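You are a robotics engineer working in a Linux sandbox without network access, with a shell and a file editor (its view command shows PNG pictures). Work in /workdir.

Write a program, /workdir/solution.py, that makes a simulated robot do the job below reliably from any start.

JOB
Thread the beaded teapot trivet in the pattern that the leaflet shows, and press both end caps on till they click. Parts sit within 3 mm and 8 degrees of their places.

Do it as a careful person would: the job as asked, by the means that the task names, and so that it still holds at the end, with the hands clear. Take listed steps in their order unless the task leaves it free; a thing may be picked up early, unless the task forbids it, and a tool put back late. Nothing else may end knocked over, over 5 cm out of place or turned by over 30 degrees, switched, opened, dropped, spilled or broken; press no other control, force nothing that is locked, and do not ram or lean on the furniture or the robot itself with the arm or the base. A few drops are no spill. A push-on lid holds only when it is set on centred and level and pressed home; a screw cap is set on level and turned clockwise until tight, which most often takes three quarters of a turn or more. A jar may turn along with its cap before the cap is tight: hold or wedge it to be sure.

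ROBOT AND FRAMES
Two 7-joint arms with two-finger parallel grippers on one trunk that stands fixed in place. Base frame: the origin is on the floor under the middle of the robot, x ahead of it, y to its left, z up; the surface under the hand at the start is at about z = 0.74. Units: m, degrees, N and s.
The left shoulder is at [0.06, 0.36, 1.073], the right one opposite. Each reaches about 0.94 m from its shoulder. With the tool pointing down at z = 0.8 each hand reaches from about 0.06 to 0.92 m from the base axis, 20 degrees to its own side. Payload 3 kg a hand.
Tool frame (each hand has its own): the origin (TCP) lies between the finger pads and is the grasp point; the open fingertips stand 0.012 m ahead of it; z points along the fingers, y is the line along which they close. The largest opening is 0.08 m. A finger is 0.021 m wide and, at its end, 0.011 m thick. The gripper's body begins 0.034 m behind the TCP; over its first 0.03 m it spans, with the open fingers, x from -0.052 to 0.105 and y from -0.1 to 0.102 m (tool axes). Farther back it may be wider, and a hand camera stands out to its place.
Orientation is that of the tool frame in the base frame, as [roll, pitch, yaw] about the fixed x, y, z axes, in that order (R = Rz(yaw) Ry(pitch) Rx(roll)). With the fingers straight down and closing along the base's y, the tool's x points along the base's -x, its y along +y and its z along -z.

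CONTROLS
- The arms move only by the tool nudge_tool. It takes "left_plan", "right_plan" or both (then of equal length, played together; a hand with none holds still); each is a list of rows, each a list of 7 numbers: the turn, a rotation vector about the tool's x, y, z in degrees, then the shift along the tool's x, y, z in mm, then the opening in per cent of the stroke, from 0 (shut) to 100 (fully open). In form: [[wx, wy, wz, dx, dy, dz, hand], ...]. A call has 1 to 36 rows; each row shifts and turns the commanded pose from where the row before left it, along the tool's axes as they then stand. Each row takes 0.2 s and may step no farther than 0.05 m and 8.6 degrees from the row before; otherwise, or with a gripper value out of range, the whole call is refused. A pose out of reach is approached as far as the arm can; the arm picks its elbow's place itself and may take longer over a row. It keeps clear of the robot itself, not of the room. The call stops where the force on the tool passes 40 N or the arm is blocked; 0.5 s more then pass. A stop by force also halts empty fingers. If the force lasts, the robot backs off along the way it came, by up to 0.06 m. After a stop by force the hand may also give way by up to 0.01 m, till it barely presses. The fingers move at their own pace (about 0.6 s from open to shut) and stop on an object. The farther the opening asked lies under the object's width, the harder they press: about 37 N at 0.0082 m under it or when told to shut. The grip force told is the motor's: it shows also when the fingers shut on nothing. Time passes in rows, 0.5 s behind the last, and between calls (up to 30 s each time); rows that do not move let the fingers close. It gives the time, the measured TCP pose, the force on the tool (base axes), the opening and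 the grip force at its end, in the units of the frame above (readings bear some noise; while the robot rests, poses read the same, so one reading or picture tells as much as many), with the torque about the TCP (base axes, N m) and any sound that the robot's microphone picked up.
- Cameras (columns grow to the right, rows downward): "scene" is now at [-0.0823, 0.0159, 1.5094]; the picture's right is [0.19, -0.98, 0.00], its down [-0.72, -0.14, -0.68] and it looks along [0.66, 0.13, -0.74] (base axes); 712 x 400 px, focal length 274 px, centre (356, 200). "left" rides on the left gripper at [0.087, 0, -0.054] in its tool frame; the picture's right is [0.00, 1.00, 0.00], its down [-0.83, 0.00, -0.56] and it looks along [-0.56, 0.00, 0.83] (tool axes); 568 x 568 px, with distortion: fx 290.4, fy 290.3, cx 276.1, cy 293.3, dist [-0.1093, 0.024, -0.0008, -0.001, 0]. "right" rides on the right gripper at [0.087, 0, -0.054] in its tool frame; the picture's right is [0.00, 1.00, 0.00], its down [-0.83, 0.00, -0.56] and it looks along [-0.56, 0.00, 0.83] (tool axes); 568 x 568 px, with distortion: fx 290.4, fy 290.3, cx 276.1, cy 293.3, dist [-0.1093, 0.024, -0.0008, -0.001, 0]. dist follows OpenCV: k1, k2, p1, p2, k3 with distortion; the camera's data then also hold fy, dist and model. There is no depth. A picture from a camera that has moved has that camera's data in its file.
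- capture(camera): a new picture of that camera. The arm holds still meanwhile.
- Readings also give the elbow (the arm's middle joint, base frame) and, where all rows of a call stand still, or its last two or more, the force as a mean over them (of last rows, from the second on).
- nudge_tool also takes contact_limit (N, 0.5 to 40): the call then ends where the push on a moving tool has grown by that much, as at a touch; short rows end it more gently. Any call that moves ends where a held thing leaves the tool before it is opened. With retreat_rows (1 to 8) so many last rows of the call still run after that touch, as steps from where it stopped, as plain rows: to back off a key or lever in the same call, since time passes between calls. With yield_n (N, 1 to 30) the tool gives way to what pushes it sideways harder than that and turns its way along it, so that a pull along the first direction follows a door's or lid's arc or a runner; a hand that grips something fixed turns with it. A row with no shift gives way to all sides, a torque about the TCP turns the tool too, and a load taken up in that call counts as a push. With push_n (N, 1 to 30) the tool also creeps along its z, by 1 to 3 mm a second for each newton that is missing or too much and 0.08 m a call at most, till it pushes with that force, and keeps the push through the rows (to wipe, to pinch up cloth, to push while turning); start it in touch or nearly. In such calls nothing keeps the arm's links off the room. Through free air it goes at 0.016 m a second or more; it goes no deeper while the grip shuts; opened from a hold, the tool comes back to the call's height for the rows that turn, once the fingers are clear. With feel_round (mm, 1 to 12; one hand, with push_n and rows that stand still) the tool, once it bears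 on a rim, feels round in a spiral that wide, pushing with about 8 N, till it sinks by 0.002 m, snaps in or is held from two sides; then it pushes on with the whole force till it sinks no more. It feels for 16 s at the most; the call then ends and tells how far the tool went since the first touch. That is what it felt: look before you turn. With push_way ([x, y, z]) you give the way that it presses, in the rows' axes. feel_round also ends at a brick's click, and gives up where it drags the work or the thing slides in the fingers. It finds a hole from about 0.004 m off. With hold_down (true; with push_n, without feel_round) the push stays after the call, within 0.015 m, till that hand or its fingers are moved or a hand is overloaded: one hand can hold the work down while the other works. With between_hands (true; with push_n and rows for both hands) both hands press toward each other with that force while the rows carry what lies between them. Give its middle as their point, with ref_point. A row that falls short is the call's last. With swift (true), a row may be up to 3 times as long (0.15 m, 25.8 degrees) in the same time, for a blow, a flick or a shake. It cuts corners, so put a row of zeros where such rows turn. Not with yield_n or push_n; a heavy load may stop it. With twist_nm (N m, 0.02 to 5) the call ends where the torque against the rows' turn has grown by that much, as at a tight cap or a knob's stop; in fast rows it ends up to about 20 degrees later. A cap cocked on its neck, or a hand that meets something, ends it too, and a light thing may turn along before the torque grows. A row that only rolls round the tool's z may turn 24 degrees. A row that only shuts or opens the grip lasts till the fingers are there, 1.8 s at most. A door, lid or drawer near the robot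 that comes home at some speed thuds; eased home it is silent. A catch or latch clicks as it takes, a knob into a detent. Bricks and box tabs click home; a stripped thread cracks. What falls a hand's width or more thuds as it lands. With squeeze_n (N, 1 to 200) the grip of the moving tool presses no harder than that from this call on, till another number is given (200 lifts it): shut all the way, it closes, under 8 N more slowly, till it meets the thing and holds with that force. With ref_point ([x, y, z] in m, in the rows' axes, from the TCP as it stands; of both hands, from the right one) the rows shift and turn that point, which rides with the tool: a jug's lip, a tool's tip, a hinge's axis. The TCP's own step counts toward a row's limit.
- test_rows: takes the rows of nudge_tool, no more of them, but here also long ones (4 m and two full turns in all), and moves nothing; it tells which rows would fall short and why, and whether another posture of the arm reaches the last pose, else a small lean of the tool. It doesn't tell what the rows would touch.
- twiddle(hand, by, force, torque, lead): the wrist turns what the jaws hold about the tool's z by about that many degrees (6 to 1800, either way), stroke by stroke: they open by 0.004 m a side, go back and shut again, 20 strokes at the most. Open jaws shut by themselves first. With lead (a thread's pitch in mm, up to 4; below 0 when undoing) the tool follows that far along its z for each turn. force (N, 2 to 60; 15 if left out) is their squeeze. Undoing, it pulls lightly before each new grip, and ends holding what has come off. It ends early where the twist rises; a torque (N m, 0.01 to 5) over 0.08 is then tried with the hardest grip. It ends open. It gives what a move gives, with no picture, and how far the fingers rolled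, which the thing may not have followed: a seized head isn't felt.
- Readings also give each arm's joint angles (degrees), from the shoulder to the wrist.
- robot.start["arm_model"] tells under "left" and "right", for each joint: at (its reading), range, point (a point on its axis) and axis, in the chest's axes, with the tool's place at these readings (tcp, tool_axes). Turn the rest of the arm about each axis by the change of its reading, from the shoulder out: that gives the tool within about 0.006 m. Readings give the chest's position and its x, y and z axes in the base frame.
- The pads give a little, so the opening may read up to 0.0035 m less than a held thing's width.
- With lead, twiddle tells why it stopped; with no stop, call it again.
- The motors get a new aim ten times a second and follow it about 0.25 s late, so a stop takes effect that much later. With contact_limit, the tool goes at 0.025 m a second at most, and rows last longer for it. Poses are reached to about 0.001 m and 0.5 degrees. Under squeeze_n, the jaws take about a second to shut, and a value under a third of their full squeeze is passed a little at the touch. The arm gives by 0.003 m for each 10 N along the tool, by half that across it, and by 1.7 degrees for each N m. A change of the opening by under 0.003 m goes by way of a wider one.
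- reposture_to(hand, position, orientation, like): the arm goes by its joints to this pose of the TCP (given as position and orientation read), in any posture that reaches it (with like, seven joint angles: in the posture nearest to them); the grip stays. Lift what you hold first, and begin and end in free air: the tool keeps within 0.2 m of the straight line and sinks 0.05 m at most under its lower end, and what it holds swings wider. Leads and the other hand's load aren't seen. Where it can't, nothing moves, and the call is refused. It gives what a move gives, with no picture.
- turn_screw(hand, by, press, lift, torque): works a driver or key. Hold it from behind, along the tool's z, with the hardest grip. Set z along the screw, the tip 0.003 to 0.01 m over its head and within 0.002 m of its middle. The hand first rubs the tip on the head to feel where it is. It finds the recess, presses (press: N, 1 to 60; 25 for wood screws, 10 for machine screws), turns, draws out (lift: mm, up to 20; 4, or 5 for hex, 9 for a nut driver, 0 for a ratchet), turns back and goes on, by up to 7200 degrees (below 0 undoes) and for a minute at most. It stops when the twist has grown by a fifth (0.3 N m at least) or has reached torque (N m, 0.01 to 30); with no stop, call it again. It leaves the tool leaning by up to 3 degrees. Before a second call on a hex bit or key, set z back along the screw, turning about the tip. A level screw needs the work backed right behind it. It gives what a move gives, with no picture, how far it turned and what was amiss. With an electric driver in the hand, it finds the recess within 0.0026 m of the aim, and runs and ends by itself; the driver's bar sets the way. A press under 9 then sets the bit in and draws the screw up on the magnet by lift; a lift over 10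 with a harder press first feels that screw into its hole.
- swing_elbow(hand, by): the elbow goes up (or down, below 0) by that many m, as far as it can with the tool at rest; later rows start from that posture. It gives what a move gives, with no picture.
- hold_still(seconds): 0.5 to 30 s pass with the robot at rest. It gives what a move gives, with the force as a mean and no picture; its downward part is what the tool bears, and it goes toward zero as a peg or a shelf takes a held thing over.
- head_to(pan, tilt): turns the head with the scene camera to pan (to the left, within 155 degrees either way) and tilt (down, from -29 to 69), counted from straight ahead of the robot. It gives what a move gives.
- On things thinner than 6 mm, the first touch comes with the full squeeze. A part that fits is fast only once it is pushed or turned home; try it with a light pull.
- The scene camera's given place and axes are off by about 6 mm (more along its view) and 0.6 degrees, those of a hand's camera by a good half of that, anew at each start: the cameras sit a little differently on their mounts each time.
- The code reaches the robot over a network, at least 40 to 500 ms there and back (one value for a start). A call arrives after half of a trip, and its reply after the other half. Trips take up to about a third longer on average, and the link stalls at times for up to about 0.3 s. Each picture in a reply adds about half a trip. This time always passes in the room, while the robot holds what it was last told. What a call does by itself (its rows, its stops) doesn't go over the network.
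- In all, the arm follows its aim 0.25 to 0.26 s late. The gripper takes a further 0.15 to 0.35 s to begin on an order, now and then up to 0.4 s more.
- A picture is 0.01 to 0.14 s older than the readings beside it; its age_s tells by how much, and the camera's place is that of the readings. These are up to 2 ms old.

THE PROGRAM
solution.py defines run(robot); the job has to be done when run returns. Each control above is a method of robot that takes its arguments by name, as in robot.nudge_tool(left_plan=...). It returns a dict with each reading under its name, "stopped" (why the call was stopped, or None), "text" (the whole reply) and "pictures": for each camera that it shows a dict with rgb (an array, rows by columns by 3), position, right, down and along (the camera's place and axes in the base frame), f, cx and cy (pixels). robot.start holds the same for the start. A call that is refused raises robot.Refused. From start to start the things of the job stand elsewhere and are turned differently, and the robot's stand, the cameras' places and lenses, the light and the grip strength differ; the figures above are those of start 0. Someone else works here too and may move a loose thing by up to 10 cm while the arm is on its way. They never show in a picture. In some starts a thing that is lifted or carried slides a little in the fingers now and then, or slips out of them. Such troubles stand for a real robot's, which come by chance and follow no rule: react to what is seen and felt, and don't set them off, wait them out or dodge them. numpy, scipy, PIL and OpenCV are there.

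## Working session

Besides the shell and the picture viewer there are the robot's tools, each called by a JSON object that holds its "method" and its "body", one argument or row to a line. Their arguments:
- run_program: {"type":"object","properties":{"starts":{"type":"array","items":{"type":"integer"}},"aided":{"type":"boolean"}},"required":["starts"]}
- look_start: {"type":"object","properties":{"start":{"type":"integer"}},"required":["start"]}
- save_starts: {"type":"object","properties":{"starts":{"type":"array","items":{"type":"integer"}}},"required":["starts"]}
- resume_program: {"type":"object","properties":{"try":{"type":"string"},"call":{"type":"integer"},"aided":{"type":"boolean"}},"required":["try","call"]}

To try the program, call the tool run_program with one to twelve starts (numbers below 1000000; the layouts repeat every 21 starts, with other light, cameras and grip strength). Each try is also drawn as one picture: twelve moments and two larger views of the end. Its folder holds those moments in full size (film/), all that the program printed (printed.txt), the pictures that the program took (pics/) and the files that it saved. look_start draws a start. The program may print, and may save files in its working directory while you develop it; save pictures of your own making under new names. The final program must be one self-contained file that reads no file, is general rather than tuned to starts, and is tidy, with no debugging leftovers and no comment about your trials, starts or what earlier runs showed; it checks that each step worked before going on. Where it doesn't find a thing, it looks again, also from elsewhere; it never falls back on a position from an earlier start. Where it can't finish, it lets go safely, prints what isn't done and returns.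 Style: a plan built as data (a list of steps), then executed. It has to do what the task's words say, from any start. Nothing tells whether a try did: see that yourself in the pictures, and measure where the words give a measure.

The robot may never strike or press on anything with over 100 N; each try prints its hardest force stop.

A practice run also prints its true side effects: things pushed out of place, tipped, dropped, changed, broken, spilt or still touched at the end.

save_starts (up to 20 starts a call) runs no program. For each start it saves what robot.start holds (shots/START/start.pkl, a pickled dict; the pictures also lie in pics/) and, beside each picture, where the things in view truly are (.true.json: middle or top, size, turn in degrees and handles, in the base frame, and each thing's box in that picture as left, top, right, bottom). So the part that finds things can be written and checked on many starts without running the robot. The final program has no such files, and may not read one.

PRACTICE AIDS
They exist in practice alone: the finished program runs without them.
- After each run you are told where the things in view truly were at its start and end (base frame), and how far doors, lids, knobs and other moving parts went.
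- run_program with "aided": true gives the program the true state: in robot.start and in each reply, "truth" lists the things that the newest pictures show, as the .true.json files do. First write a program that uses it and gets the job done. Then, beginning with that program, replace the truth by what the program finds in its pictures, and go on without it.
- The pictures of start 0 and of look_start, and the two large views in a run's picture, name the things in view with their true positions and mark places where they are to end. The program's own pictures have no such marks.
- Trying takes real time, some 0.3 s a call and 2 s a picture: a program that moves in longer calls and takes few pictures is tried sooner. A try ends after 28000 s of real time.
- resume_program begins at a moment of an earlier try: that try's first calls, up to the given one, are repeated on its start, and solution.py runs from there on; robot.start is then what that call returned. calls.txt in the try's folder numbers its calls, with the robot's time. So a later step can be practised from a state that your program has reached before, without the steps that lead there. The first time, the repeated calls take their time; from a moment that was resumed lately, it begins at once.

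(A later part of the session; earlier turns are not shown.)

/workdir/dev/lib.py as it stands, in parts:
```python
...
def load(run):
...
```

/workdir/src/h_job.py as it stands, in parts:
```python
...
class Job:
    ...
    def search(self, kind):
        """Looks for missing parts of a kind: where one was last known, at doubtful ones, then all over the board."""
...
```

```bash
cd /workdir; cat src/b_view.py src/c_round.py src/d_frame.py
```

```text
# ---------------------------------------------------------------- cameras

CAMERA_PLACE = np.array([0.087, 0.0, -0.054])
CAMERA_AXES = nearest_rotation(np.column_stack([[0, 1, 0], [-0.8271, 0, -0.5621], [-0.5621, 0, 0.8271]]))
TINT_SPREAD = np.array([0.17, 0.11, 0.45])


class View:
    """One picture with its camera.  `mount` corrects how a hand's camera really sits."""

    def __init__(self, picture, mount=None, gap=0.08):
        self.rgb = picture["rgb"].astype(np.float32)
        self.focal = np.array([picture["f"], picture.get("fy", picture["f"])])
        self.centre = np.array([picture["cx"], picture["cy"]])
        self.dist = np.array(picture.get("dist", np.zeros(5)), float)
        self.given_axes = nearest_rotation(np.column_stack([picture[k] for k in ("right", "down", "along")]))
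        self.given_place = np.array(picture["position"], float)
        self.tool_axes = self.given_axes @ CAMERA_AXES.T
        self.tool_place = self.given_place - self.tool_axes @ CAMERA_PLACE
        self.gap = gap
        self.blockers = []
        self.tints = None
        self.set_mount(np.zeros(6) if mount is None else mount)

    def set_mount(self, mount):
        self.axes = self.given_axes @ Rotation.from_rotvec(mount[:3]).as_matrix()
        self.place = self.given_place + self.given_axes @ mount[3:]

    def pixels(self, points):
        """Pixels of points, and whether each lies in the picture."""
        local = (points - self.place) @ self.axes
        depth = np.maximum(local[..., 2], 1e-4)
        x, y = local[..., 0] / depth, local[..., 1] / depth
        r2 = np.minimum(x * x + y * y, 9.0)
        k1, k2, p1, p2, k3 = self.dist
        scale = 1 + r2 * (k1 + r2 * (k2 + r2 * k3))
        u = self.focal[0] * (x * scale + 2 * p1 * x * y + p2 * (r2 + 2 * x * x)) + self.centre[0]
        v = self.focal[1] * (y * scale + p1 * (r2 + 2 * y * y) + 2 * p2 * x * y) + self.centre[1]
        rows, columns = self.rgb.shape[:2]
        inside = (u > 1) & (u < columns - 2) & (v > 1) & (v < rows - 2)
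        return np.stack([u, v], -1), inside

    def sample(self, image, points):
        """The image's values where the points appear."""
        uv, _ = self.pixels(points)
        flat = np.clip(uv, -9, 9999).reshape(-1, 2).astype(np.float32)
        count = len(flat)
        flat = np.pad(flat, ((0, 512 - count % 512), (0, 0))).reshape(-1, 512, 2)
        values = cv2.remap(image, flat, None, cv2.INTER_LINEAR, borderMode=cv2.BORDER_REPLICATE)
        return values.reshape(-1, *image.shape[2:])[:count].reshape(uv.shape[:-1] + image.shape[2:])

    def to_tool(self, points):
        return (points - self.tool_place) @ self.tool_axes

    def from_tool(self, points):
        return points @ self.tool_axes.T + self.tool_place

    def sees(self, points):
        """Whether points lie in the picture, with neither the hand nor the trivet in front of them."""
        clear = self.pixels(points)[1]
        for box in hand_boxes(self.gap)[:7]:
            clear = clear & ~crosses_box(self.to_tool(self.place), self.to_tool(points), box)
        for box in self.blockers:
            clear = clear & ~crosses_box(self.place, points, box)
        return clear

    def on_plane(self, ray, z):
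        return self.place + ray * (z - self.place[2]) / min(ray[2], -1e-3)

    def teal(self):
        hsv = cv2.cvtColor(cv2.GaussianBlur(self.rgb, (0, 0), 1.0) / 255, cv2.COLOR_RGB2HSV)
        hue, saturation, value = np.moveaxis(hsv, -1, 0)
        return ((hue > 140) & (hue < 215) & (saturation > 0.14) & (value > 0.14)).astype(np.float32)

    def balance(self, board, reference=None):
        """Turns the colours into tints against the board's colour, which it returns."""
        grid = plane_grid(board - BOARD_HALF, board + BOARD_HALF, BOARD_Z, 0.006)
        grid = grid[self.pixels(grid)[1] & (self.sample(self.teal(), grid) > 0.9)]
        if len(grid) > 30 or reference is None:
            reference = np.median(self.sample(self.rgb, grid), axis=0) if len(grid) else self.rgb.mean((0, 1))
        red, green, blue = np.moveaxis(np.log((cv2.GaussianBlur(self.rgb, (0, 0), 0.7) + 4) / (reference + 4)), -1, 0)
        self.tints = np.dstack([red - green, blue - green, green]).astype(np.float32)
        return reference


def likeness(tints, kind):
    """How much tints look like a kind of part, from 0 to 1."""
    return np.exp(-0.5 * np.sum(((tints - kind.tint) / TINT_SPREAD) ** 2, axis=-1)).astype(np.float32)


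def find_board(views, step):
    """The middle of the teal work board, or None."""
    grid = plane_grid((0.2, -0.8), (1.2, 0.9), BOARD_Z, step)
    teal, seen = np.zeros(grid.shape[:2]), np.zeros(grid.shape[:2])
    for view in views:
        inside = view.pixels(grid)[1]
        teal += inside * view.sample(view.teal(), grid)
        seen += inside
    share = np.minimum(2.5 * teal / np.maximum(seen, 1), 1)
    size = np.round(2 * BOARD_HALF / step).astype(int)
    cover = cv2.blur(np.where(seen > 0, share, 0.5), (size[1], size[0]), borderType=cv2.BORDER_CONSTANT)
    best = np.unravel_index(cover.argmax(), cover.shape)
    return grid[best][:2] - (1 - size % 2) * step / 2 if cover[best] > 0.6 else None
# ---------------------------------------------------------------- seeing beads and caps


def edge_strength(colours, per_pixel):
    """Contrast per pixel along the last but one axis, with a change of hue counted double."""
    slope = np.gradient(colours, axis=-2) * per_pixel
    grey = slope.mean(-1, keepdims=True)
    return np.sqrt(grey[..., 0] ** 2 + 4 * np.sum((slope - grey) ** 2, axis=-1))


def fit_circle(view, centre, normal, radius, slack, roughness):
    """Fits a circle in a plane to the picture's edges: its middle, its radius, and the share of it that shows."""
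    spokes = 60
    pixel = np.linalg.norm(centre - view.place) / view.focal[0]
    angle = np.arange(spokes) * 2 * np.pi / spokes
    design = np.column_stack([np.cos(angle), np.sin(angle), np.ones(spokes)])
    index = np.arange(spokes)
    tolerance = max(0.4 * pixel, roughness)
    for band in (max(slack, 3 * pixel), max(0.1 * radius, 2.5 * pixel)):
        radii = radius + np.arange(-band, band + pixel / 8, pixel / 4)
        colours = view.sample(view.rgb, centre + circle(normal, spokes)[:, None] * np.maximum(radii, 0)[:, None])
        colours = cv2.GaussianBlur(colours, (0, 0), sigmaX=2.0, sigmaY=0.6, borderType=cv2.BORDER_REPLICATE)
        edge = edge_strength(colours, 4)
        steps = np.linspace(-band, band, 21)
        trials = np.array(list(product(steps, steps, radius + steps[6:15])))
        trials = trials[np.hypot(trials[:, 0], trials[:, 1]) + np.abs(trials[:, 2] - radius) <= band]
        columns = np.round((trials @ design.T - radii[0]) / (pixel / 4)).astype(int).clip(0, len(radii) - 1)
        fit = trials[np.sqrt(edge)[index, columns].mean(1).argmax()]
        peak = (edge * np.exp(-((radii - (design @ fit)[:, None]) / (2 * pixel)) ** 2)).argmax(1)
        for _ in range(4):
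            peak = peak.clip(1, len(radii) - 2)
            peak += np.argmax([edge[index, peak + k] for k in (-1, 0, 1)], axis=0) - 1
        peak = peak.clip(1, len(radii) - 2)
        before, top, after = (edge[index, peak + k] for k in (-1, 0, 1))
        found = radii[peak] + np.clip(0.5 * (after - before) / (2 * top - before - after + 1e-6), -1, 1) * pixel / 4
        for _ in range(6):
            weight = np.minimum(top / 4, 1) / (1 + ((found - design @ fit) / tolerance) ** 2)
            fit = np.linalg.lstsq(design * weight[:, None], found * weight, rcond=None)[0]
        first, second = across(normal)
        centre, radius = centre + fit[0] * first + fit[1] * second, max(fit[2], pixel)
    return centre, radius, np.mean((np.abs(found - design @ fit) < 2 * tolerance) & (top > 1.5))


@dataclass
class Sighting:
    """A round part's outline in one picture: the way to its middle, and how far its size says it is."""
    kind: Kind
    view: View
    local_ray: np.ndarray
    distance: float
    support: float

    @property
    def ray(self):
        return self.view.axes @ self.local_ray

    @property
    def point(self):
        return self.view.place + self.ray * self.distance

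    def miss(self, point):
        return np.linalg.norm(np.cross(point - self.view.place, self.ray))

    def is_clear(self):
        rim = self.point + circle(self.ray, 12) * self.kind.width / 2
        return (self.support > 0.74 and self.view.sees(rim).mean() > 0.8
                and blob_score(self.view, self.kind, self.point) > 0.3)


def fit_outline(view, kind, centre, slack=0.0037):
    """Fits the outline of a bead or cap near where it is thought to be."""
    roughness = 0.0003 if kind is CAP else 0.00025
    centre, radius, support = fit_circle(view, centre, unit(centre - view.place), kind.width / 2, slack, roughness)
    distance = kind.width / 2 / np.sin(np.arctan(radius / np.linalg.norm(centre - view.place)))
    return Sighting(kind, view, unit(centre - view.place) @ view.axes, distance, support)


def blob_score(view, kind, centres):
    """How far parts at these places would have their colour just inside their outline and another outside."""
    outward = circle(unit(centres - view.place), 16) * kind.width / 2
    core, inner, outer = (view.sample(view.tints, centres[..., None, :] + outward * k) for k in (0.4, 0.78, 1.22))
    change = 1 - np.exp(-0.5 * np.sum(((inner - outer) / (0.14, 0.12, 0.28)) ** 2, axis=-1))
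    rim = np.sqrt(likeness(inner, kind)) * change
    return rim.mean(-1) * np.sqrt(np.sqrt(likeness(core, kind)).mean(-1))


def on_board(board, places, inset=0.0):
    return np.all(np.abs(places[..., :2] - board) < BOARD_HALF - inset, axis=-1)


def resting_height(kind, board, places):
    """The height of the middle of a round part that lies at these places."""
    return np.where(on_board(board, places, -0.003), BOARD_Z + kind.height / 2, TABLE_Z + kind.width / 2)


def peaks(places, score, least, apart):
    """The best places in turn, each well apart from the better ones."""
    while len(places) and score.max() > least:
        place = places[score.argmax()]
        yield place
        keep = np.linalg.norm(places - place, axis=1) > apart
        places, score = places[keep], score[keep]


def search_grid(view, board, step, reach=0.40):
    """Places on the board and on the table round it that a picture shows from near enough."""
    grid = plane_grid(board - BOARD_HALF - (0.01, 0.12), board + BOARD_HALF + (0.12, 0.12), BOARD_Z, step)
    return grid[(np.linalg.norm(grid - view.place, axis=-1) < reach) & view.pixels(grid)[1]]


def find_round_parts(view, board, taken, kinds=ROUND_KINDS):
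    """All beads and caps that one picture shows.  `taken` tells of places where none can lie."""
    grid = search_grid(view, board, 0.0025)
    grid[:, 2] = resting_height(RED, board, grid)
    found = []
    for kind in kinds:
        places = grid[view.sample(cv2.GaussianBlur(likeness(view.tints, kind), (0, 0), 4), grid) > 0.2]
        places = places[view.sees(places) & ~taken(places)]
        for place in peaks(places, blob_score(view, kind, places), 0.3, 0.016):
            sighting = fit_outline(view, kind, place)
            if abs(sighting.distance / np.linalg.norm(place - view.place) - 1) < 0.12 and sighting.is_clear():
                found.append(sighting)
    return found


def locate(sightings, board):
    """Where the lines of sight meet, drawn toward the height at which the part would rest."""
    last = sightings[-1]
    guess = last.view.on_plane(last.ray, BOARD_Z + 0.006)
    height = resting_height(last.kind, board, guess)
    rows, values = [UP / 0.0015], [height / 0.0015]
    for sighting in sightings:
        for side in across(sighting.ray):
            rows.append(side / (0.002 * sighting.distance))
            values.append(rows[-1] @ sighting.view.place)
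        rows.append(sighting.ray / (0.04 * sighting.distance))
        values.append(rows[-1] @ sighting.point)
    return np.linalg.lstsq(np.array(rows), np.array(values), rcond=None)[0]


def hole_axis(kind, centre, views):
    """A bead's or cap's axis, and how well its hole shows.  A cap's hole is at the axis's lower end."""
    count = np.arange(3000) + 0.5
    height, angle = 1 - 2 * count / len(count), count * np.pi * (3 - np.sqrt(5))
    ways = np.column_stack([np.sqrt(1 - height ** 2) * np.cos(angle), np.sqrt(1 - height ** 2) * np.sin(angle), height])
    depth, radius = (0.0078, 0.003) if kind is CAP else (0.0106, HOLE_RADIUS)
    total, weights = np.zeros(len(ways)), np.zeros(len(ways))
    for view, sign in product(views, (-1,) if kind is CAP else (-1, 1)):
        mouths = centre + sign * depth * ways
        facing = dot(sign * ways, unit(view.place - mouths))
        inner, outer = (view.sample(view.tints[..., 2], mouths[:, None] + circle(ways, 12) * radius * k)
                        for k in (0.6, 1.55))
        contrast = np.sort(outer - inner, axis=1)[:, :8].mean(1)
        weight = np.clip(facing - 0.2, 0, 0.5) * view.sees(mouths) * 0.2 / np.linalg.norm(centre - view.place)
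        total, weights = total + weight * contrast, weights + weight
    score = total / (weights + 0.2)
    best = ways[score.argmax()]
    weight = np.maximum(score - 0.8 * score.max(), 0) * (ways @ best > 0.95)
    axis = unit(weight @ ways + 1e-9 * best)
    return (axis if kind is CAP or axis[2] > 0 else -axis), score.max()


def calibrate(sightings, board):
    """How a hand's camera sits on its mount, from beads on the board seen from several sides."""
    places, pairs = [], []
    for sighting in sightings:
        place = sighting.view.on_plane(sighting.ray, BOARD_Z + sighting.kind.height / 2)
        if sighting.kind is CAP or not on_board(board, place, 0.01):
            continue
        same = [i for i, (kind, p) in enumerate(places) if kind is sighting.kind and np.linalg.norm(p - place) < 0.022]
        if not same:
            places.append((sighting.kind, place))
        pairs.append((same[0] if same else len(places) - 1, sighting))
    if len(pairs) - len(places) < 8:
        return None
    index = np.array([i for i, _ in pairs])
    axes = np.array([s.view.given_axes for _, s in pairs])
    origins = np.array([s.view.given_place for _, s in pairs])
    rays = np.array([s.local_ray for _, s in pairs])
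    guess = np.array([place for _, place in places])

    def misses(values):
        mount, points = values[:6], guess + values[6:].reshape(-1, 3)
        local = np.einsum("nij,ni->nj", axes, points[index] - origins) - mount[3:]
        angles = np.cross(unit(local @ Rotation.from_rotvec(mount[:3]).as_matrix()), rays)
        return np.concatenate([angles.ravel() / 0.0008, values[8::3] / 0.0003, mount / 0.02])

    rough = least_squares(misses, np.zeros(6 + guess.size), loss="soft_l1", x_scale=1e-3).x
    return least_squares(misses, rough, loss="cauchy", x_scale=1e-3).x[:6]
# ---------------------------------------------------------------- seeing the rods and the bars


def row_way(frame):
    """The direction of the row of rods.  A frame is [x, y, turn] of that row's middle."""
    return np.array([-np.sin(np.radians(frame[2])), np.cos(np.radians(frame[2])), 0.0])


def rod_point(frame, rod, z):
    return np.array([frame[0], frame[1], z]) + ROD_OFFSETS[rod] * row_way(frame)


def fit_frame(views, guess, covered, search):
    """Finds the row of rods within `search` of a guess, from their sides above the heights `covered`."""
    step = 0.00025
    shifts = np.arange(-1.5 * search - 0.012, 1.5 * search + 0.012, step)
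    half = round(ROD_RADIUS / step)
    responses, slopes = [], []
    for view, rod in product(views, range(4)):
        heights = np.arange(ROD_TIPS[rod] - 0.006, max(covered[rod] + 0.002, ROD_TIPS[rod] - 0.07), -0.003)
        points = np.array([rod_point(guess, rod, z) for z in heights]).reshape(-1, 3)
        points = points[view.sees(points) & (np.linalg.norm(points - view.place, axis=1) < 0.3)]
        points = points[unit(view.place - points)[:, 2] < 0.95]
        if len(points):
            sideways = unit(np.cross(points - view.place, UP))
            line = points[:, None] + sideways[:, None] * shifts[:, None]
            colours = cv2.GaussianBlur(view.sample(view.rgb, line), (0, 0), sigmaX=1.5, sigmaY=0.6)
            edge = edge_strength(colours, 1.0)
            wood = likeness(view.sample(view.tints, line), ROD) ** 0.3
            responses.append(np.sqrt(np.roll(edge, half, 1) * np.roll(edge, -half, 1)) * wood)
            swing = np.radians(np.cross(UP, ROD_OFFSETS[rod] * row_way(guess)))
            slopes.append(np.column_stack([sideways[:, :2], sideways @ swing]))
    if not responses:
        return None
    responses, slopes = np.concatenate(responses), np.concatenate(slopes)
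    index = np.arange(len(slopes))
    moves = np.arange(-search, search + 1e-6, 0.001)
    trials = np.array(list(product(moves, moves, np.arange(-4.0, 4.1))))
    columns = np.round((trials @ slopes.T - shifts[0]) / step).astype(int).clip(0, len(shifts) - 1)
    fit = trials[np.sqrt(responses)[index, columns].mean(1).argmax()]
    near = responses ** 2 * (np.abs(shifts - (slopes @ fit)[:, None]) < 0.0015)
    strength = np.sqrt(near.max(1))
    near = np.maximum(near - 0.5 * near.max(1, keepdims=True), 0) + 1e-12
    found = near @ shifts / near.sum(1)
    for _ in range(6):
        weight = np.minimum(strength / 3, 1) / (1 + ((found - slopes @ fit) / 0.0004) ** 2)
        hold = np.diag([0.3, 0.3, 0.0003])
        fit = np.linalg.lstsq(np.vstack([slopes * weight[:, None], hold]), np.r_[found * weight, 0, 0, 0], rcond=None)[0]
    note('frame', guess + fit, len(weight), np.mean(weight > 0.5), np.median(np.abs(found - slopes @ fit)))
    return guess + fit if np.mean(weight > 0.5) > 0.35 else None


def bar_axes(way, normal=UP):
    """A bar's own axes: along its length, across it, and through its holes."""
    side = unit(np.cross(normal, way))
    return np.column_stack([way, side, np.cross(way, side)])


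def hole_mouths(kind, centre, axes):
    return centre + ROD_OFFSETS[:, None] * axes[..., None, :, 0] + kind.height / 2 * axes[..., None, :, 2]


def hole_score(view, kind, mouths, normal=UP):
    """How far the picture has dark spots in a bar's wood at these places."""
    ring = circle(normal, 12)
    inner, outer = (view.sample(view.tints, mouths[..., None, :] + ring * radius) for radius in (0.0018, 0.0066))
    contrast = np.sort(outer[..., 2] - inner[..., 2], axis=-1)[..., :8].mean(-1)
    return np.clip(contrast / 0.5, 0, 1) * np.sqrt(likeness(outer, kind)).mean(-1)


def find_bar(view, kind, board, taken):
    """A bar that lies flat, by its row of holes: middle and axes, or None."""
    grid = search_grid(view, board, 0.0015, reach=0.36)
    grid[:, 2] = BOARD_Z + kind.height
    places = grid[view.sample(cv2.GaussianBlur(likeness(view.tints, kind), (0, 0), 4), grid) > 0.15]
    places = places[view.sees(places) & ~taken(places)]
    holes = np.array(list(islice(peaks(places, hole_score(view, kind, places), 0.2, 0.012), 20)))
    best, least = None, 2.9
    for first, second in combinations(holes, 2):
        span = np.linalg.norm(second - first)
        for apart in (1, 2, 3):
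            if abs(span / (apart * 0.036) - 1) > 0.12:
                continue
            pitch = (second - first) / apart
            for before in range(4 - apart):
                mouths = first + (np.arange(4)[:, None] - before) * pitch
                hit = np.linalg.norm(mouths[:, None] - holes, axis=-1).min(1) < 0.004
                body = mouths.mean(0) + np.array([-1.9, -1, 0, 1, 1.9])[:, None] * pitch
                wood = np.sqrt(likeness(view.sample(view.tints, body), kind))
                score = hit.sum() + wood.mean() - 0.6
                if score > least and (hit.all() or wood[[0, -1]].min() > 0.45 and view.sees(body).all()):
                    middle = view.place + (mouths.mean(0) - view.place) * 0.036 / np.linalg.norm(pitch)
                    best, least = (middle - UP * kind.height / 2, bar_axes(unit(pitch))), score
    return best


def sight_holes(view, kind, centre, axes, slack=0.003):
    """The holes of a bar that show near where they are thought to be: [(hole's number, line of sight)]."""
    found = []
    for number, mouth in enumerate(hole_mouths(kind, centre, axes)):
        rim = mouth + circle(axes[:, 2], 8) * 0.005
        if view.sees(rim).all() and unit(view.place - mouth) @ axes[:, 2] > 0.33:
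            steps = np.arange(-slack, slack + 1e-6, 0.001)
            near = mouth + np.array(list(product(steps, steps))) @ axes[:, :2].T
            score = hole_score(view, kind, near, axes[:, 2])
            weight = np.maximum(score - 0.9 * score.max(), 0) + 1e-9
            middle, radius, support = fit_circle(view, weight @ near / weight.sum(), axes[:, 2], HOLE_RADIUS, 0.0015, 0.0002)
            if score.max() > 0.15 and support > 0.6 and abs(radius / HOLE_RADIUS - 1) < 0.3:
                found.append((number, view.place, unit(middle - view.place)))
    return found


def fit_bar(kind, centre, axes, holes, leeway):
    """Moves a bar so that its holes lie on the lines of sight.  `leeway` is how far it may shift and turn."""
    numbers, places, rays = (np.array(column) for column in zip(*holes))

    def moved(values):
        return centre + axes @ values[:3], axes @ Rotation.from_rotvec([0, *values[3:]], degrees=True).as_matrix()

    def misses(values):
        angles = np.cross(unit(hole_mouths(kind, *moved(values * leeway))[numbers] - places), rays)
        return np.concatenate([angles.ravel() / 0.0015, values])

    centre_now, axes_now = moved(least_squares(misses, np.zeros(5), loss="cauchy").x * leeway)
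    missed = np.linalg.norm(np.cross(hole_mouths(kind, centre_now, axes_now)[numbers] - places, rays), axis=1)
    return centre_now, axes_now, [hole for hole, miss in zip(holes, missed) if miss < 0.0015]


def bar_end_heights(view, kind, frame, seat):
    """How far each end of a threaded bar is above its seat, seen from the front; None where it is not seen."""
    way = row_way(frame)
    front = unit(np.cross(UP, way))
    front *= np.sign(front @ (view.place - rod_point(frame, 0, seat)))
    lifts = np.arange(-0.008, 0.09, 0.0005)
    lower, upper = front * 0.01 - UP * kind.height / 2, -front * 0.01 + UP * kind.height / 2
    shares = np.array([-0.2, -0.1, 0.1, 0.2, 0.5, 0.8, 0.9, 1.1, 1.2])[:, None]
    weights = np.array([-0.25, -0.25, 0.2, 0.2, 0.2, 0.2, 0.2, -0.25, -0.25])
    heights = []
    for side in (1, -1):
        ends = np.array([frame[0], frame[1], seat]) + side * np.array([0.070, 0.073])[:, None] * way
        points = ends[:, None, None] + lifts[:, None, None] * UP + lower + shares * (upper - lower)
        score = (likeness(view.sample(view.tints, points), kind) ** 0.25 * view.sees(points)).mean(0) @ weights
        weight = np.maximum(score - 0.9 * score.max(), 0) * (np.abs(lifts - lifts[score.argmax()]) < 0.005)
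        heights.append(weight @ lifts / weight.sum() if score.max() > 0.35 else None)
    return heights
```

```bash
cd /workdir; cat dev/logger.py dev/lib.py dev/show.py; ls runs/015_start2; grep -n -i "trouble\|pick\|spot" runs/015_start2/notes.txt | head -80
```

```text
# ---- development only: records every picture with the true state
import pickle as _pickle, traceback as _tb, time as _time
_LOG = []
class _Proxy:
    def __init__(s, r): s._r = r; s.start = r.start; s.Refused = r.Refused; s.n = 0; s.last = r.start
    def __getattr__(s, name):
        f = getattr(s._r, name)
        def call(**kw):
            out = f(**kw); s.n += 1
            pics = out.get('pictures') or {}
            _LOG.append(dict(n=s.n, call=name, kw=kw, out={k: v for k, v in out.items() if k != 'pictures'},
                             pics={c: {k: v for k, v in p.items() if k != 'rgb'} for c, p in pics.items()}))
            return out
        return call
_run = run
_NOTES = open('notes.txt', 'w')
def note(*a):
    with np.printoptions(precision=4, suppress=True, linewidth=200):
        print('[%d]' % _PX.n, *a, file=_NOTES, flush=True)
def note_world(w):
    note('WORLD', w.board, w.frame)
    for p in w.parts: note('   ', p.kind.name, p.centre, round(p.trust, 2), p.axes[:, 0] if p.kind.shape == 'bar' else '')
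    _pickle.dump(dict(board=w.board, frame=w.frame, parts=[(p.kind.name, p.centre, p.axes, p.trust) for p in w.parts]), open('world.pkl', 'wb'))
def run(robot):
    global _PX
    _PX = _Proxy(robot)
    t0 = _time.time()
    try:
        _run(_PX)
    except Exception:
        _tb.print_exc(); note(_tb.format_exc())
    finally:
        _pickle.dump(dict(start={k: v for k, v in robot.start.items()}, log=_LOG), open('log.pkl', 'wb'))
        print('calls', _PX.n, 'pics', sum(len(e['pics']) for e in _LOG), 'real s', round(_time.time() - t0), 'cpu', round(_time.process_time()))
import pickle,glob,os,sys,json,time
import numpy as np,cv2
np.set_printoptions(precision=4,suppress=True,linewidth=200)
def note(*a): pass
for _f in sorted(glob.glob('/workdir/src/*.py')):
    exec(compile(open(_f).read(),_f,'exec'))
def load(run):
    run=run if '/' in run else glob.glob('/workdir/runs/'+run+'*')[0] if not os.path.exists('/workdir/runs/'+run) else '/workdir/runs/'+run
    d=pickle.load(open(run+'/log.pkl','rb')); shots=[]; last=d['start']; truth={}
    files=sorted(glob.glob(run+'/pics/*.png'),key=lambda f:int(os.path.basename(f).split("_")[0]))
    files=files[len(files)-sum(len(e['pics']) for e in d['log']):]
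    for e in d['log']:
        if 'left_position' in e['out']: last=e['out']
        for c,p in e['pics'].items():
            p=dict(p); p['rgb']=cv2.imread(files[len(shots)])[...,::-1].copy()
            shots.append(dict(n=e['n'],cam=c,pic=p,gap=last.get(c+'_finger_gap'),truth=e['out'].get('truth') or [],read=last))
    return d,shots
def all_truth(shots):
    out=[]
    for s in shots:
        for t in s['truth']:
            c=t.get('centre')
            if c is not None and not any(o['name']==t['name'] and np.linalg.norm(np.subtract(o['centre'],c))<0.004 for o in out): out.append(t)
    return out
def tile(ims,cols,path='/tmp/a.png'):
    ims=list(ims)
    while len(ims)%cols: ims.append(np.zeros_like(ims[0]))
    cv2.imwrite(path,np.vstack([np.hstack(ims[i:i+cols]) for i in range(0,len(ims),cols)])[...,::-1])
def surveyed(run):
    M=pickle.load(open('/workdir/dev/mounts.pkl','rb'))
    d,sh=load(run); board=find_board([View(p) for p in d['start']['pictures'].values()],0.004)
    vs=[]
    for s in sh:
        v=View(s['pic'],M[run,s['cam']]); v.balance(board); v.arm=s['cam']; vs.append(v)
    return d,sh,find_board(vs,0.002),vs
class FakeRobot:
    def __init__(s,start): s.start=start
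def offline(run):
    W=pickle.load(open('/workdir/dev/worlds.pkl','rb'))[run]
    d=pickle.load(open('/workdir/'+run+'/log.pkl','rb'))
    arms=[Arm(FakeRobot(d['start']),n) for n in ('left','right')]
    w=World(W['board']); w.frame=W['frame']
    K={k.name:k for k in ROUND_KINDS+BAR_KINDS}
    w.parts=[Part(K[n],c,a) for n,c,a,t in W['parts']]
    return w,arms
def in_hand(part,pose):
    A=tool_axes(pose); return Part(part.kind,(part.centre-pose[:3])@A,A.T@part.axes)
exec(open('dev/lib.py').read())
run='runs/'+sys.argv[1]; a,b=int(sys.argv[2]),int(sys.argv[3])
d,sh=load(run)
for e in d['log']:
    if a<=e['n']<=b:
        o=e['out']; kw=e['kw']
        if e['call']=='capture': print(e['n'],'capture',kw); continue
        h='left' if 'left_plan' in kw else 'right'
        rows=np.array(kw.get(h+'_plan',[[0]*7]))
        print(e['n'],h[0],len(rows),rows[:,:6].sum(0).round(1),round(rows[-1,6]),{k:v for k,v in kw.items() if 'plan' not in k},'t',o['time'],o[h+'_position'],o[h+'_orientation'],'F',o[h+'_contact_force'],o[h+'_finger_gap'],(o['stopped'] or '')[:90], [l for l in o['text'].split('\n') if 'heard' in l or 'reach' in l])
ims=[s['pic']['rgb'] for s in sh if a<=s['n']<=b]
if ims: tile(ims[:6],min(3,len(ims)))
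calls.txt
film
film.png
log.pkl
notes.txt
pics
printed.txt
solution.py
world.pkl
26:[35] pick black bead [0.6497 0.2718 0.7628] left [  0.6497   0.2718   0.7678 -90.       0.       0.    ] 0.038400000000000004 -1.5 0.09 err [ 0.3732  0.499  -1.2762]
28:[39] spot [  0.595    0.285    0.7688 -60.       0.       0.    ] 0.19
31:[51] pick green bead [0.7016 0.2238 0.7631] left [   0.7029    0.2238    0.7679 -180.      -15.        0.    ] 0.038400000000000004 -0.93 0.09 err [ 0.0925  0.6635 -0.814 ]
33:[55] spot [   0.7604    0.33      0.768  -180.      -15.        0.    ] 0.24
36:[67] pick red bead [ 0.61   -0.0896  0.7629] left [  0.61    -0.0896   0.7679 -90.       0.       0.    ] 0.038400000000000004 -1.5 0.06 err [-2.2761  1.6416 -2.3306]
38:[73] TROUBLE the left hand was stopped: stopped in row 10 (left hand): the held thing left the tool; the commanded pose is now the measured one
40:[73] TROUBLE a part lies where no camera gets near it
43:[128] pick red bead [0.7274 0.4227 0.7628] left [  0.7274   0.4227   0.7678 -90.       0.       0.    ] 0.038400000000000004 -1.5 0.06 err [ 1.451   0.2712 -0.9537]
51:[144] pick cream bead [0.7348 0.2798 0.763 ] left [  0.7348   0.2798   0.768  -90.       0.       0.    ] 0.038400000000000004 -1.5 0.06 err [ 0.7445  0.2597 -1.0508]
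59:[160] pick cream bead [0.7561 0.0255 0.7629] left [  0.7561   0.0255   0.7679 -90.       0.       0.    ] 0.038400000000000004 -1.5 0.06 err [ 0.5868  0.6283 -0.0216]
67:[176] pick red bead [ 0.5769 -0.1716  0.7628] left [  0.5769  -0.1716   0.7678 -90.       0.       0.    ] 0.038400000000000004 -1.5 0.06 err [ 1.6351  0.521  -0.8459]
69:[182] TROUBLE the left hand was stopped: stopped in row 10 (left hand): the held thing left the tool; the commanded pose is now the measured one
71:[186] pick red bead [ 0.7955 -0.0695  0.7631] right [ 0.7955 -0.0702  0.768  90.     -8.      0.    ] 0.038400000000000004 -1.34 0.06 err [1.3496 2.5046 1.7099]
73:[190] spot [ 0.745   0.0149  0.7686 90.     -8.      0.    ] 0.2
76:[203] pick red bead [0.7457 0.0143 0.763 ] left [  0.7457   0.0143   0.768  -90.       0.       0.    ] 0.038400000000000004 -1.5 0.06 err [-0.8803  0.8897 -0.5231]
84:[219] pick black bead [0.5944 0.2842 0.7628] left [  0.5944   0.2842   0.7678 -90.       0.       0.    ] 0.038400000000000004 -1.5 0.06 err [ 0.9123  1.4142 -1.5644]
92:[235] pick green bead [0.7595 0.3304 0.7629] left [  0.7595   0.3304   0.7679 -90.       0.       0.    ] 0.038400000000000004 -1.5 0.06 err [ 0.1257  2.4682 -0.1661]
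100:[251] pick green bead [0.668  0.3157 0.7626] left [   0.668     0.3157    0.7676 -150.        0.        0.    ] 0.038400000000000004 -1.32 0.06 err [-0.1318  1.7062 -1.9627]
108:[267] pick black bead [ 0.5578 -0.0855  0.7625] left [  0.5578  -0.0855   0.7675 -90.       0.       0.    ] 0.038400000000000004 -1.5 0.06 err [ 0.0085  1.6699 -0.6322]
115:[283] pick thin pale bar [0.75   0.1568 0.7571] left [  0.75     0.234    0.7683 -89.9691 -28.       0.    ] 0.034 1.58 0.09 err [ 0.7811  1.11   -0.9886]
117:[287] spot [  0.775    0.2413   0.7694 -90.     -28.       0.    ] 0.05
119:[299] pick thin pale bar [0.7754 0.1643 0.7565] left [  0.7754   0.1643   0.7655 -89.9059   0.       0.    ] 0.034 -1.49 0.06 err [-1.5569  0.5118 -1.2767]
131:[319] pick black bead [0.6615 0.4856 0.7629] left [  0.6615   0.4856   0.7679 -90.       0.       0.    ] 0.038400000000000004 -1.5 0.06 err [-0.6959  0.0566  0.0421]
133:[325] TROUBLE the left hand was stopped: stopped in row 7 (left hand): the held thing left the tool; the commanded pose is now the measured one
136:[340] pick black bead [0.583  0.4482 0.7627] left [   0.583     0.4482    0.7677 -130.        0.        0.    ] 0.038400000000000004 -1.38 0.06 err [-0.7656  3.673  -1.2812]
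144:[356] pick green bead [0.7886 0.4237 0.7627] left [  0.7886   0.4237   0.7677 -90.       0.       0.    ] 0.038400000000000004 -1.5 0.06 err [-0.8476  3.3709 -0.2936]
152:[372] pick green bead [ 0.7211 -0.1244  0.7625] left [  0.7203  -0.1234   0.7674 -50.     -15.       0.    ] 0.038400000000000004 -1.08 0.06 err [1.401  4.1271 1.1024]
154:[376] spot [  0.5946  -0.1643   0.7677 -60.     -15.       0.    ] 0.28
157:[388] pick green bead [ 0.5957 -0.1646  0.763 ] left [  0.5957  -0.1646   0.768  -90.       0.       0.    ] 0.038400000000000004 -1.5 0.06 err [ 0.4645  0.3106 -1.092 ]
159:[394] TROUBLE the left hand was stopped: stopped in row 1 (left hand): the held thing left the tool; the commanded pose is now the measured one
161:[458] TROUBLE no green bead is to be found
163:[509] TROUBLE no green bead is to be found
165:[560] TROUBLE no green bead is to be found
167:[611] TROUBLE no green bead is to be found
169:[662] TROUBLE no green bead is to be found
171:[713] TROUBLE no green bead is to be found
173:[764] TROUBLE no green bead is to be found
```

```bash
cd /workdir; python3 - <<'EOF'
exec(open('dev/lib.py').read())
import re
# all slips in all runs: where in the carry
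for run in sorted(glob.glob('runs/01[0-5]*')):
    try: d=pickle.load(open(run+'/log.pkl','rb'))
    except Exception as e: continue
    log=d['log']; grasp=None; ng=0
    for i,e in enumerate(log):
        o=e['out']; kw=e['kw']
        if e['call']!='nudge_tool': continue
        h='left' if 'left_plan' in kw else 'right'
        rows=np.array(kw[h+'_plan'])
        if rows[-1,6]==0 and np.abs(rows[:,:6]).sum()==0: grasp=(o['time'],np.array(o[h+'_position']),e['n']); ng+=1
        if o['stopped'] and 'left the tool' in o['stopped']:
            p=np.array(o[h+'_position'])
            print(run,e['n'],'since grasp: calls',e['n']-grasp[2],'dt',round(o['time']-grasp[0],1),'dxy',round(np.linalg.norm((p-grasp[1])[:2]),3),'dz',round(p[2]-grasp[1][2],3),'rows',len(rows),o['stopped'][:20],'gap',o[h+'_finger_gap'],[l for l in o['text'].split('\n') if 'heard' in l or 'sound' in l])
    print(run,'grasps',ng)
EOF
cat runs/015_start2/printed.txt; cat runs/015_start9/printed.txt
```

```text
runs/010_start19 grasps 4
runs/010_start7 grasps 9
runs/011_start7 grasps 0
runs/012_start19 grasps 0
runs/013_start112 grasps 0
runs/013_start28 grasps 0
runs/013_start49 grasps 0
runs/013_start7 grasps 0
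runs/013_start70 grasps 0
runs/013_start91 grasps 0
runs/014_start7 21 since grasp: calls 1 dt 2.0 dxy 0.001 dz 0.049 rows 5 stopped in row 5 (le gap 0.0 []
runs/014_start7 grasps 7
runs/015_start0 grasps 26
runs/015_start13 grasps 28
runs/015_start19 531 since grasp: calls 1 dt 2.5 dxy 0.001 dz 0.06 rows 8 stopped in row 8 (ri gap 0.0 []
runs/015_start19 grasps 32
runs/015_start2 73 since grasp: calls 3 dt 7.2 dxy 0.303 dz 0.165 rows 10 stopped in row 10 (l gap 0.0 ['heard: thud, thud, thud']
runs/015_start2 182 since grasp: calls 3 dt 6.8 dxy 0.28 dz 0.166 rows 10 stopped in row 10 (l gap 0.0 ['heard: thud']
runs/015_start2 325 since grasp: calls 3 dt 6.2 dxy 0.199 dz 0.167 rows 10 stopped in row 7 (le gap 0.0001 ['heard: thud']
runs/015_start2 394 since grasp: calls 3 dt 5.0 dxy 0.003 dz 0.166 rows 10 stopped in row 1 (le gap 0.0001 ['heard: thud']
runs/015_start2 grasps 20
runs/015_start7 grasps 23
runs/015_start9 43 since grasp: calls 4 dt 7.0 dxy 0.022 dz 0.166 rows 6 stopped in row 1 (ri gap 0.0 ['heard: thud, thud']
runs/015_start9 407 since grasp: calls 3 dt 5.1 dxy 0.001 dz 0.171 rows 11 stopped in row 1 (le gap 0.0001 ['heard: thud']
runs/015_start9 grasps 21
T 0 the left hand was stopped: stopped in row 10 (left hand): the held thi
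T 0 a part lies where no camera gets near it
T 3 the left hand was stopped: stopped in row 10 (left hand): the held thi
T 9 the left hand was stopped: stopped in row 7 (left hand): the held thin
T 11 the left hand was stopped: stopped in row 1 (left hand): the held thin
T 11 no green bead is to be found
T 11 no green bead is to be found
T 11 no green bead is to be found
T 11 no green bead is to be found
T 11 no green bead is to be found
T 11 no green bead is to be found
T 11 no green bead is to be found
Not done: could not put the green bead on rod 3 (part 12 of 20), nor any later step: no green bead is to be found.
calls 765 pics 262 real s 1394 cpu 156
T 0 the right hand was stopped: stopped in row 1 (right hand): the held th
T 3 the red bead has moved in the fingers
T 14 the left hand was stopped: stopped in row 1 (left hand): the held thin
T 15 no cream bead is to be found
T 15 no cream bead is to be found
T 15 no cream bead is to be found
T 15 no cream bead is to be found
T 15 no cream bead is to be found
T 15 no cream bead is to be found
T 15 no cream bead is to be found
T 15 no cream bead is to be found
Not done: could not put the cream bead on rod 3 (part 16 of 20), nor any later step: no cream bead is to be found.
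calls 897 pics 318 real s 1708 cpu 183
```

```bash
cd /workdir; grep -h -B1 "moved in the fingers" runs/01*/notes.txt | grep -v "^--"; grep -H "held" runs/015*/notes.txt | awk '{print}' | grep -v "held bar" | python3 -c "
import sys,re
for l in sys.stdin:
    m=re.search(r'miss ([\d.]+)',l)
    if m and float(m.group(1))>1.0: print(l.strip()[:200])
"; grep -H "held bar" runs/015*/notes.txt | cut -c1-200
```

```text
[180] gap 0.0188
[185] TROUBLE the thin pale bar has moved in the fingers
[189] held black bead [0.234  0.     5.7473] miss 1.5 [ 0.9846  0.8833  0.4597 18.1967  1.1407]
[189] TROUBLE the black bead has moved in the fingers
[186] held bar [-19.1319   0.       7.8961] [0.7428 0.2102 0.7915] 3 2.550859161686283 [ 0.0079 -0.999  -0.0444]
[186] TROUBLE the thin pale bar has moved in the fingers
[223] held black bead [0.8594 0.     5.9477] miss 1.72 [0.9587 0.8667 0.4567 3.1733 1.3177]
[223] TROUBLE the black bead has moved in the fingers
[202] held red bead [1.5385 0.     5.2297] miss 2.86 [ 1.0316  0.4333  0.     78.135   0.2819]
[202] TROUBLE the red bead has moved in the fingers
runs/015_start0/notes.txt:[162] held green bead [0.6956 0.     5.3619] miss 1.01 [0.9675 0.9333 0.7106 7.8575 0.4379]
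runs/015_start0/notes.txt:[228] held green bead [1.0313 0.     5.0392] miss 1.13 [0.9722 0.9333 0.6763 8.5481 0.4422]
runs/015_start13/notes.txt:[170] held green bead [0.3029 0.     4.4213] miss 1.47 [0.9637 0.9    0.6465 7.0774 0.4474]
runs/015_start19/notes.txt:[156] held green bead [0.3263 0.     5.2612] miss 1.05 [0.9753 0.9    0.6323 6.4431 0.5054]
runs/015_start19/notes.txt:[189] held black bead [0.234  0.     5.7473] miss 1.5 [ 0.9846  0.8833  0.4597 18.1967  1.1407]
runs/015_start19/notes.txt:[406] held cream bead [1.3177 0.     4.9758] miss 1.23 [0.9572 0.8333 0.7819 8.9716 0.3947]
runs/015_start7/notes.txt:[138] held green bead [0.7025 0.     5.6079] miss 1.16 [0.9676 0.9167 0.6694 7.5417 0.4365]
runs/015_start7/notes.txt:[223] held black bead [0.8594 0.     5.9477] miss 1.72 [0.9587 0.8667 0.4567 3.1733 1.3177]
runs/015_start7/notes.txt:[331] held red bead [1.0697 0.     5.9352] miss 1.23 [0.9703 0.9167 0.3034 3.2499 1.2903]
runs/015_start7/notes.txt:[414] held end cap [-0.0407  0.      6.0685] miss 1.33 [  0.9553   0.9167   0.2053 107.8293   0.0729]
runs/015_start9/notes.txt:[202] held red bead [1.5385 0.     5.2297] miss 2.86 [ 1.0316  0.4333  0.     78.135   0.2819]
runs/015_start9/notes.txt:[344] held green bead [0.0105 0.     5.0084] miss 1.23 [0.9692 0.9667 0.6857 8.4231 0.584 ]
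runs/015_start0/notes.txt:[194] held bar [-0.4126  0.      8.2921] [ 0.1748  0.1795 -0.2567] 4 0.131023865848823 [ 0.0023 -1.      0.0023]
runs/015_start0/notes.txt:[196] held bar [-0.2378  0.1795  8.0354] [ 0.0517  0.0026 -0.0416] 4 0.10792927574727916 [ 0.0032 -1.      0.0019]
runs/015_start0/notes.txt:[408] held bar [0.5421 0.     5.3562] [-0.2094  0.1495 -0.0016] 4 0.3435669151151611 [-0.0015  1.     -0.0049]
runs/015_start0/notes.txt:[410] held bar [0.3327 0.1495 5.3545] [-0.0333  0.0127  0.0167] 4 0.3611670211754687 [-0.0098  0.9999 -0.0056]
runs/015_start13/notes.txt:[246] held bar [ 1.0149  0.     10.006 ] [0.0599 0.1344 0.0196] 4 0.3940688641699218 [-0.0011 -1.      0.0025]
runs/015_start13/notes.txt:[248] held bar [ 1.0748  0.1344 10.0256] [ 0.0538  0.0152 -0.0339] 4 0.3835075317933236 [-0.0011 -1.      0.0022]
runs/015_start13/notes.txt:[442] held bar [-0.37    0.      6.4635] [ 0.07    0.1495 -0.05  ] 4 0.6970706698164516 [ 0.0056  0.9999 -0.0119]
runs/015_start13/notes.txt:[444] held bar [-0.3     0.1495  6.4135] [ 0.1123 -0.005  -0.0778] 4 0.6027038396664764 [ 0.0055  0.9999 -0.0102]
runs/015_start19/notes.txt:[239] held bar [0.2092 0.     8.2362] [ 0.3661  0.1944 -0.3242] 4 0.3786749908938932 [ 0.0026 -1.     -0.0055]
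runs/015_start19/notes.txt:[241] held bar [0.5752 0.1944 7.9121] [ 0.0199 -0.0082 -0.027 ] 4 0.35598455319777444 [ 0.0028 -1.     -0.0051]
runs/015_start2/notes.txt:[306] held bar [0.4652 0.     8.83  ] [-0.1115 -0.2028  0.0882] 4 0.2488156545292689 [-0.0013  1.     -0.0033]
runs/015_start2/notes.txt:[308] held bar [ 0.3537 -0.2028  8.9183] [ 0.0309 -0.0084 -0.0201] 4 0.2318098551921232 [-0.0008  1.     -0.0032]
runs/015_start7/notes.txt:[186] held bar [-19.1319   0.       7.8961] [0.7428 0.2102 0.7915] 3 2.550859161686283 [ 0.0079 -0.999  -0.0444]
runs/015_start7/notes.txt:[204] held bar [-0.7818  0.      8.4194] [-0.0326  0.2074 -0.3695] 4 0.26618532952950097 [ 0.003  -1.      0.0045]
runs/015_start7/notes.txt:[206] held bar [-0.8144  0.2074  8.0499] [ 0.0701  0.0004 -0.0542] 4 0.23343332398731925 [ 0.003  -1.      0.0038]
runs/015_start7/notes.txt:[396] held bar [20.1302  0.      5.1946] [-0.0106  0.2642 -0.1288] 3 0.38176492846114934 [ 0.0045 -1.     -0.0066]
runs/015_start7/notes.txt:[398] held bar [20.1196  0.2642  5.0658] [-1.0902 -0.0221  0.7762] 4 0.2271142090920985 [-0.01   -0.9999  0.004 ]
runs/015_start9/notes.txt:[308] held bar [-0.1545  0.      9.1001] [-0.0033 -0.0121  0.1577] 4 0.36862999374489597 [-0.0005  1.      0.0063]
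runs/015_start9/notes.txt:[310] held bar [-0.1578 -0.0121  9.2578] [-0.01   -0.0012  0.0063] 4 0.3794223754736803 [0.     1.     0.0066]
```

```bash
cd /workdir; python3 dev/show.py 015_start2 392 396; python3 dev/show.py 015_start9 402 409; python3 dev/show.py 015_start9 36 45; sed -n 1,26p runs/015_start2/notes.txt
```

```text
392 l 8 [  0.   0.   0.   0.   0. -60.] 0 {} t 839.9 [0.5949, -0.1655, 0.8282] [-180.0, 0.2, 89.9] F [-0.8, 1.1, -0.6] 0.0227  []
393 l 6 [   0.     0.     0.     0.     0.  -105.9] 0 {} t 841.7 [0.5946, -0.1645, 0.9346] [-179.9, 0.1, 89.9] F [0.9, 0.4, -0.7] 0.0001  ['heard: thud']
394 l 10 [  0.    0.   -0.1 302.2  59.8   0. ] 0 {} t 842.6 [0.5951, -0.1626, 0.935] [-180.0, 0.1, 90.0] F [-0.1, 1.4, 1.4] 0.0001 stopped in row 1 (left hand): the held thing left the tool; the commanded pose is now the  ['heard: thud']
395 l 19 [  -0.1    0.1  -90.   518.7  235.8 -105.5] 0 {} t 847.2 [0.3995, 0.4387, 1.0387] [179.8, 0.1, -179.9] F [0.1, -0.9, 0.4] 0.0001  []
396 r 12 [  5.2 -15.   39.5 -66.8 324.9 108.2] 100 {} t 850.2 [0.5809, -0.1499, 0.936] [179.8, 14.8, 139.9] F [-0.4, 0.1, -0.5] 0.0801  []
402 l 1 [ 0.   0.   0.  -0.5 -0.4  0. ] 48 {} t 882.5 [0.5197, 0.4855, 0.8313] [180.0, -0.2, 90.1] F [1.1, 0.1, -0.4] 0.0385  []
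403 l 15 [ 0.   0.   0.   0.   0.  62.6] 48 {'contact_limit': 4} t 886.2 [0.5192, 0.4846, 0.7674] [180.0, -0.2, 90.1] F [-0.3, -0.5, -0.7] 0.0385  []
404 l 2 [0. 0. 0. 0. 0. 0.] 0 {} t 887.7 [0.5192, 0.4846, 0.7674] [180.0, -0.2, 90.1] F [-0.6, -0.3, -0.1] 0.0234  []
405 l 8 [  0.   0.   0.   0.   0. -60.] 0 {} t 890.0 [0.5191, 0.4851, 0.8269] [180.0, -0.2, 90.2] F [0.2, 0.0, -0.7] 0.0234  []
406 l 6 [   0.    0.    0.    0.    0. -110.] 0 {} t 892.0 [0.5185, 0.4853, 0.9385] [180.0, -0.2, 90.1] F [-0.7, 0.2, 0.0] 0.0001  ['heard: thud']
407 l 11 [   0.     0.    -0.  -311.6   85.9    0. ] 0 {} t 892.8 [0.5188, 0.4842, 0.9382] [180.0, -0.1, 90.1] F [0.3, -0.5, 0.4] 0.0001 stopped in row 1 (left hand): the held thing left the tool; the commanded pose is now the  ['heard: thud']
408 l 14 [ 17.9 -30.1  67.   13.7  10.6  -0.7] 100 {} t 896.6 [0.5358, 0.4913, 0.9346] [-179.8, 29.8, 20.4] F [0.2, -0.5, -0.8] 0.0796  []
409 l 6 [ 0.   0.   0.  43.6  0.  75.5] 100 {} t 898.5 [0.5352, 0.4916, 0.8468] [-179.8, 30.0, 20.3] F [-0.7, -0.6, -1.0] 0.0796  []
36 capture {'camera': 'right'}
37 r 2 [ 0.   0.   0.   1.4  0.7 -0.2] 48 {} t 104.0 [0.5513, 0.1998, 0.8574] [-179.8, 8.0, -179.9] F [-0.5, -0.2, -0.1] 0.0384  []
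38 r 21 [ 0.   0.   0.  12.5  0.  89.2] 48 {'contact_limit': 4} t 108.9 [0.5511, 0.2, 0.7693] [-179.8, 8.0, -179.9] F [0.0, -0.4, 0.2] 0.0384  []
39 r 2 [0. 0. 0. 0. 0. 0.] 0 {} t 110.8 [0.5512, 0.1999, 0.7692] [-179.9, 8.3, -180.0] F [0.5, 0.4, -0.1] 0.023  []
40 r 10 [  0.    0.    0.  -12.5   0.  -89.1] 0 {} t 113.5 [0.5502, 0.2, 0.8589] [-179.9, 8.3, -180.0] F [0.2, -0.5, 0.4] 0.023  []
41 r 5 [  0.    0.    0.  -10.8   0.  -76.7] 0 {} t 115.6 [0.5506, 0.1984, 0.9355] [-179.9, 8.3, -180.0] F [-0.4, -1.0, 0.0] 0.023  []
42 r 3 [ 0.   0.   0.  20.5 -5.  -2.9] 0 {} t 116.9 [0.5298, 0.1938, 0.9355] [-179.9, 8.3, -180.0] F [0.2, -0.3, 0.6] 0.0  ['heard: thud']
43 r 6 [  0.    0.    0.   14.6   0.  104.1] 0 {} t 117.8 [0.5298, 0.1939, 0.9352] [-179.9, 8.3, -180.0] F [0.4, -0.5, -0.6] 0.0 stopped in row 1 (right hand): the held thing left the tool; the commanded pose is now the ['heard: thud, thud']
44 r 19 [  -0.1    8.3   -0.   121.3 -634.  -113.7] 0 {} t 122.7 [0.3992, -0.44, 1.0395] [179.9, 0.2, 180.0] F [0.2, 0.5, -0.9] 0.0  []
45 l 27 [  23.4  -15.   178.  -148.5   85.4  117.1] 100 {} t 128.8 [0.5503, 0.1934, 0.9357] [-179.9, 14.8, 0.0] F [-0.1, -0.1, 0.2] 0.08  []
[13] mount right [ 1.4884  4.7328  4.6736 -1.5846 -4.0014  5.3136] 41
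[26] mount left [-0.699  -3.4964  2.2501 -2.1759 -0.0175  2.173 ] 43
[32] frame [0.6547 0.1558 0.0934] 178 0.7865168539325843 0.00011751132640113409
[32] WORLD [0.685 0.155] [0.6547 0.1558 0.0934]
[32]     thin pale bar [0.7502 0.1557 0.7562] 3.0 [-0.0031  1.      0.001 ]
[32]     thick dark bar [0.8443 0.1558 0.7593] 3.0 [-0.0617 -0.9981  0.0023]
[32]     red bead [ 0.6103 -0.0897  0.7633] 5.79 
[32]     red bead [ 0.7954 -0.0696  0.7632] 7.2 
[32]     red bead [ 0.5772 -0.1717  0.7632] 4.72 
[32]     cream bead [0.7564 0.0254 0.763 ] 7.2 
[32]     cream bead [0.5272 0.0925 0.7631] 4.13 
[32]     black bead [ 0.6894 -0.1736  0.7632] 4.8 
[32]     black bead [ 0.5583 -0.0856  0.7629] 6.0 
[32]     green bead [ 0.7214 -0.1246  0.7628] 6.0 
[32]     end cap [ 0.7683 -0.1235  0.7602] 7.2 
[32]     green bead [0.7016 0.2238 0.7631] 6.53 
[32]     end cap [0.8234 0.3199 0.7602] 6.73 
[32]     cream bead [0.528  0.3367 0.7633] 5.4 
[32]     cream bead [0.7347 0.2798 0.7634] 7.07 
[32]     black bead [0.6498 0.2719 0.7629] 6.53 
[32]     red bead [0.7275 0.4227 0.763 ] 6.0 
[32]     black bead [0.6615 0.4857 0.7628] 4.8 
[32]     green bead [0.6678 0.3157 0.7628] 4.2 
[32]     green bead [0.7885 0.4237 0.763 ] 6.0 
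[35] axis black bead [-0.0506  0.0895  0.9947] 1.13 1
[35] pick black bead [0.6497 0.2718 0.7628] left [  0.6497   0.2718   0.7678 -90.       0.       0.    ] 0.038400000000000004 -1.5 0.09 err [ 0.3732  0.499  -1.2762]
```

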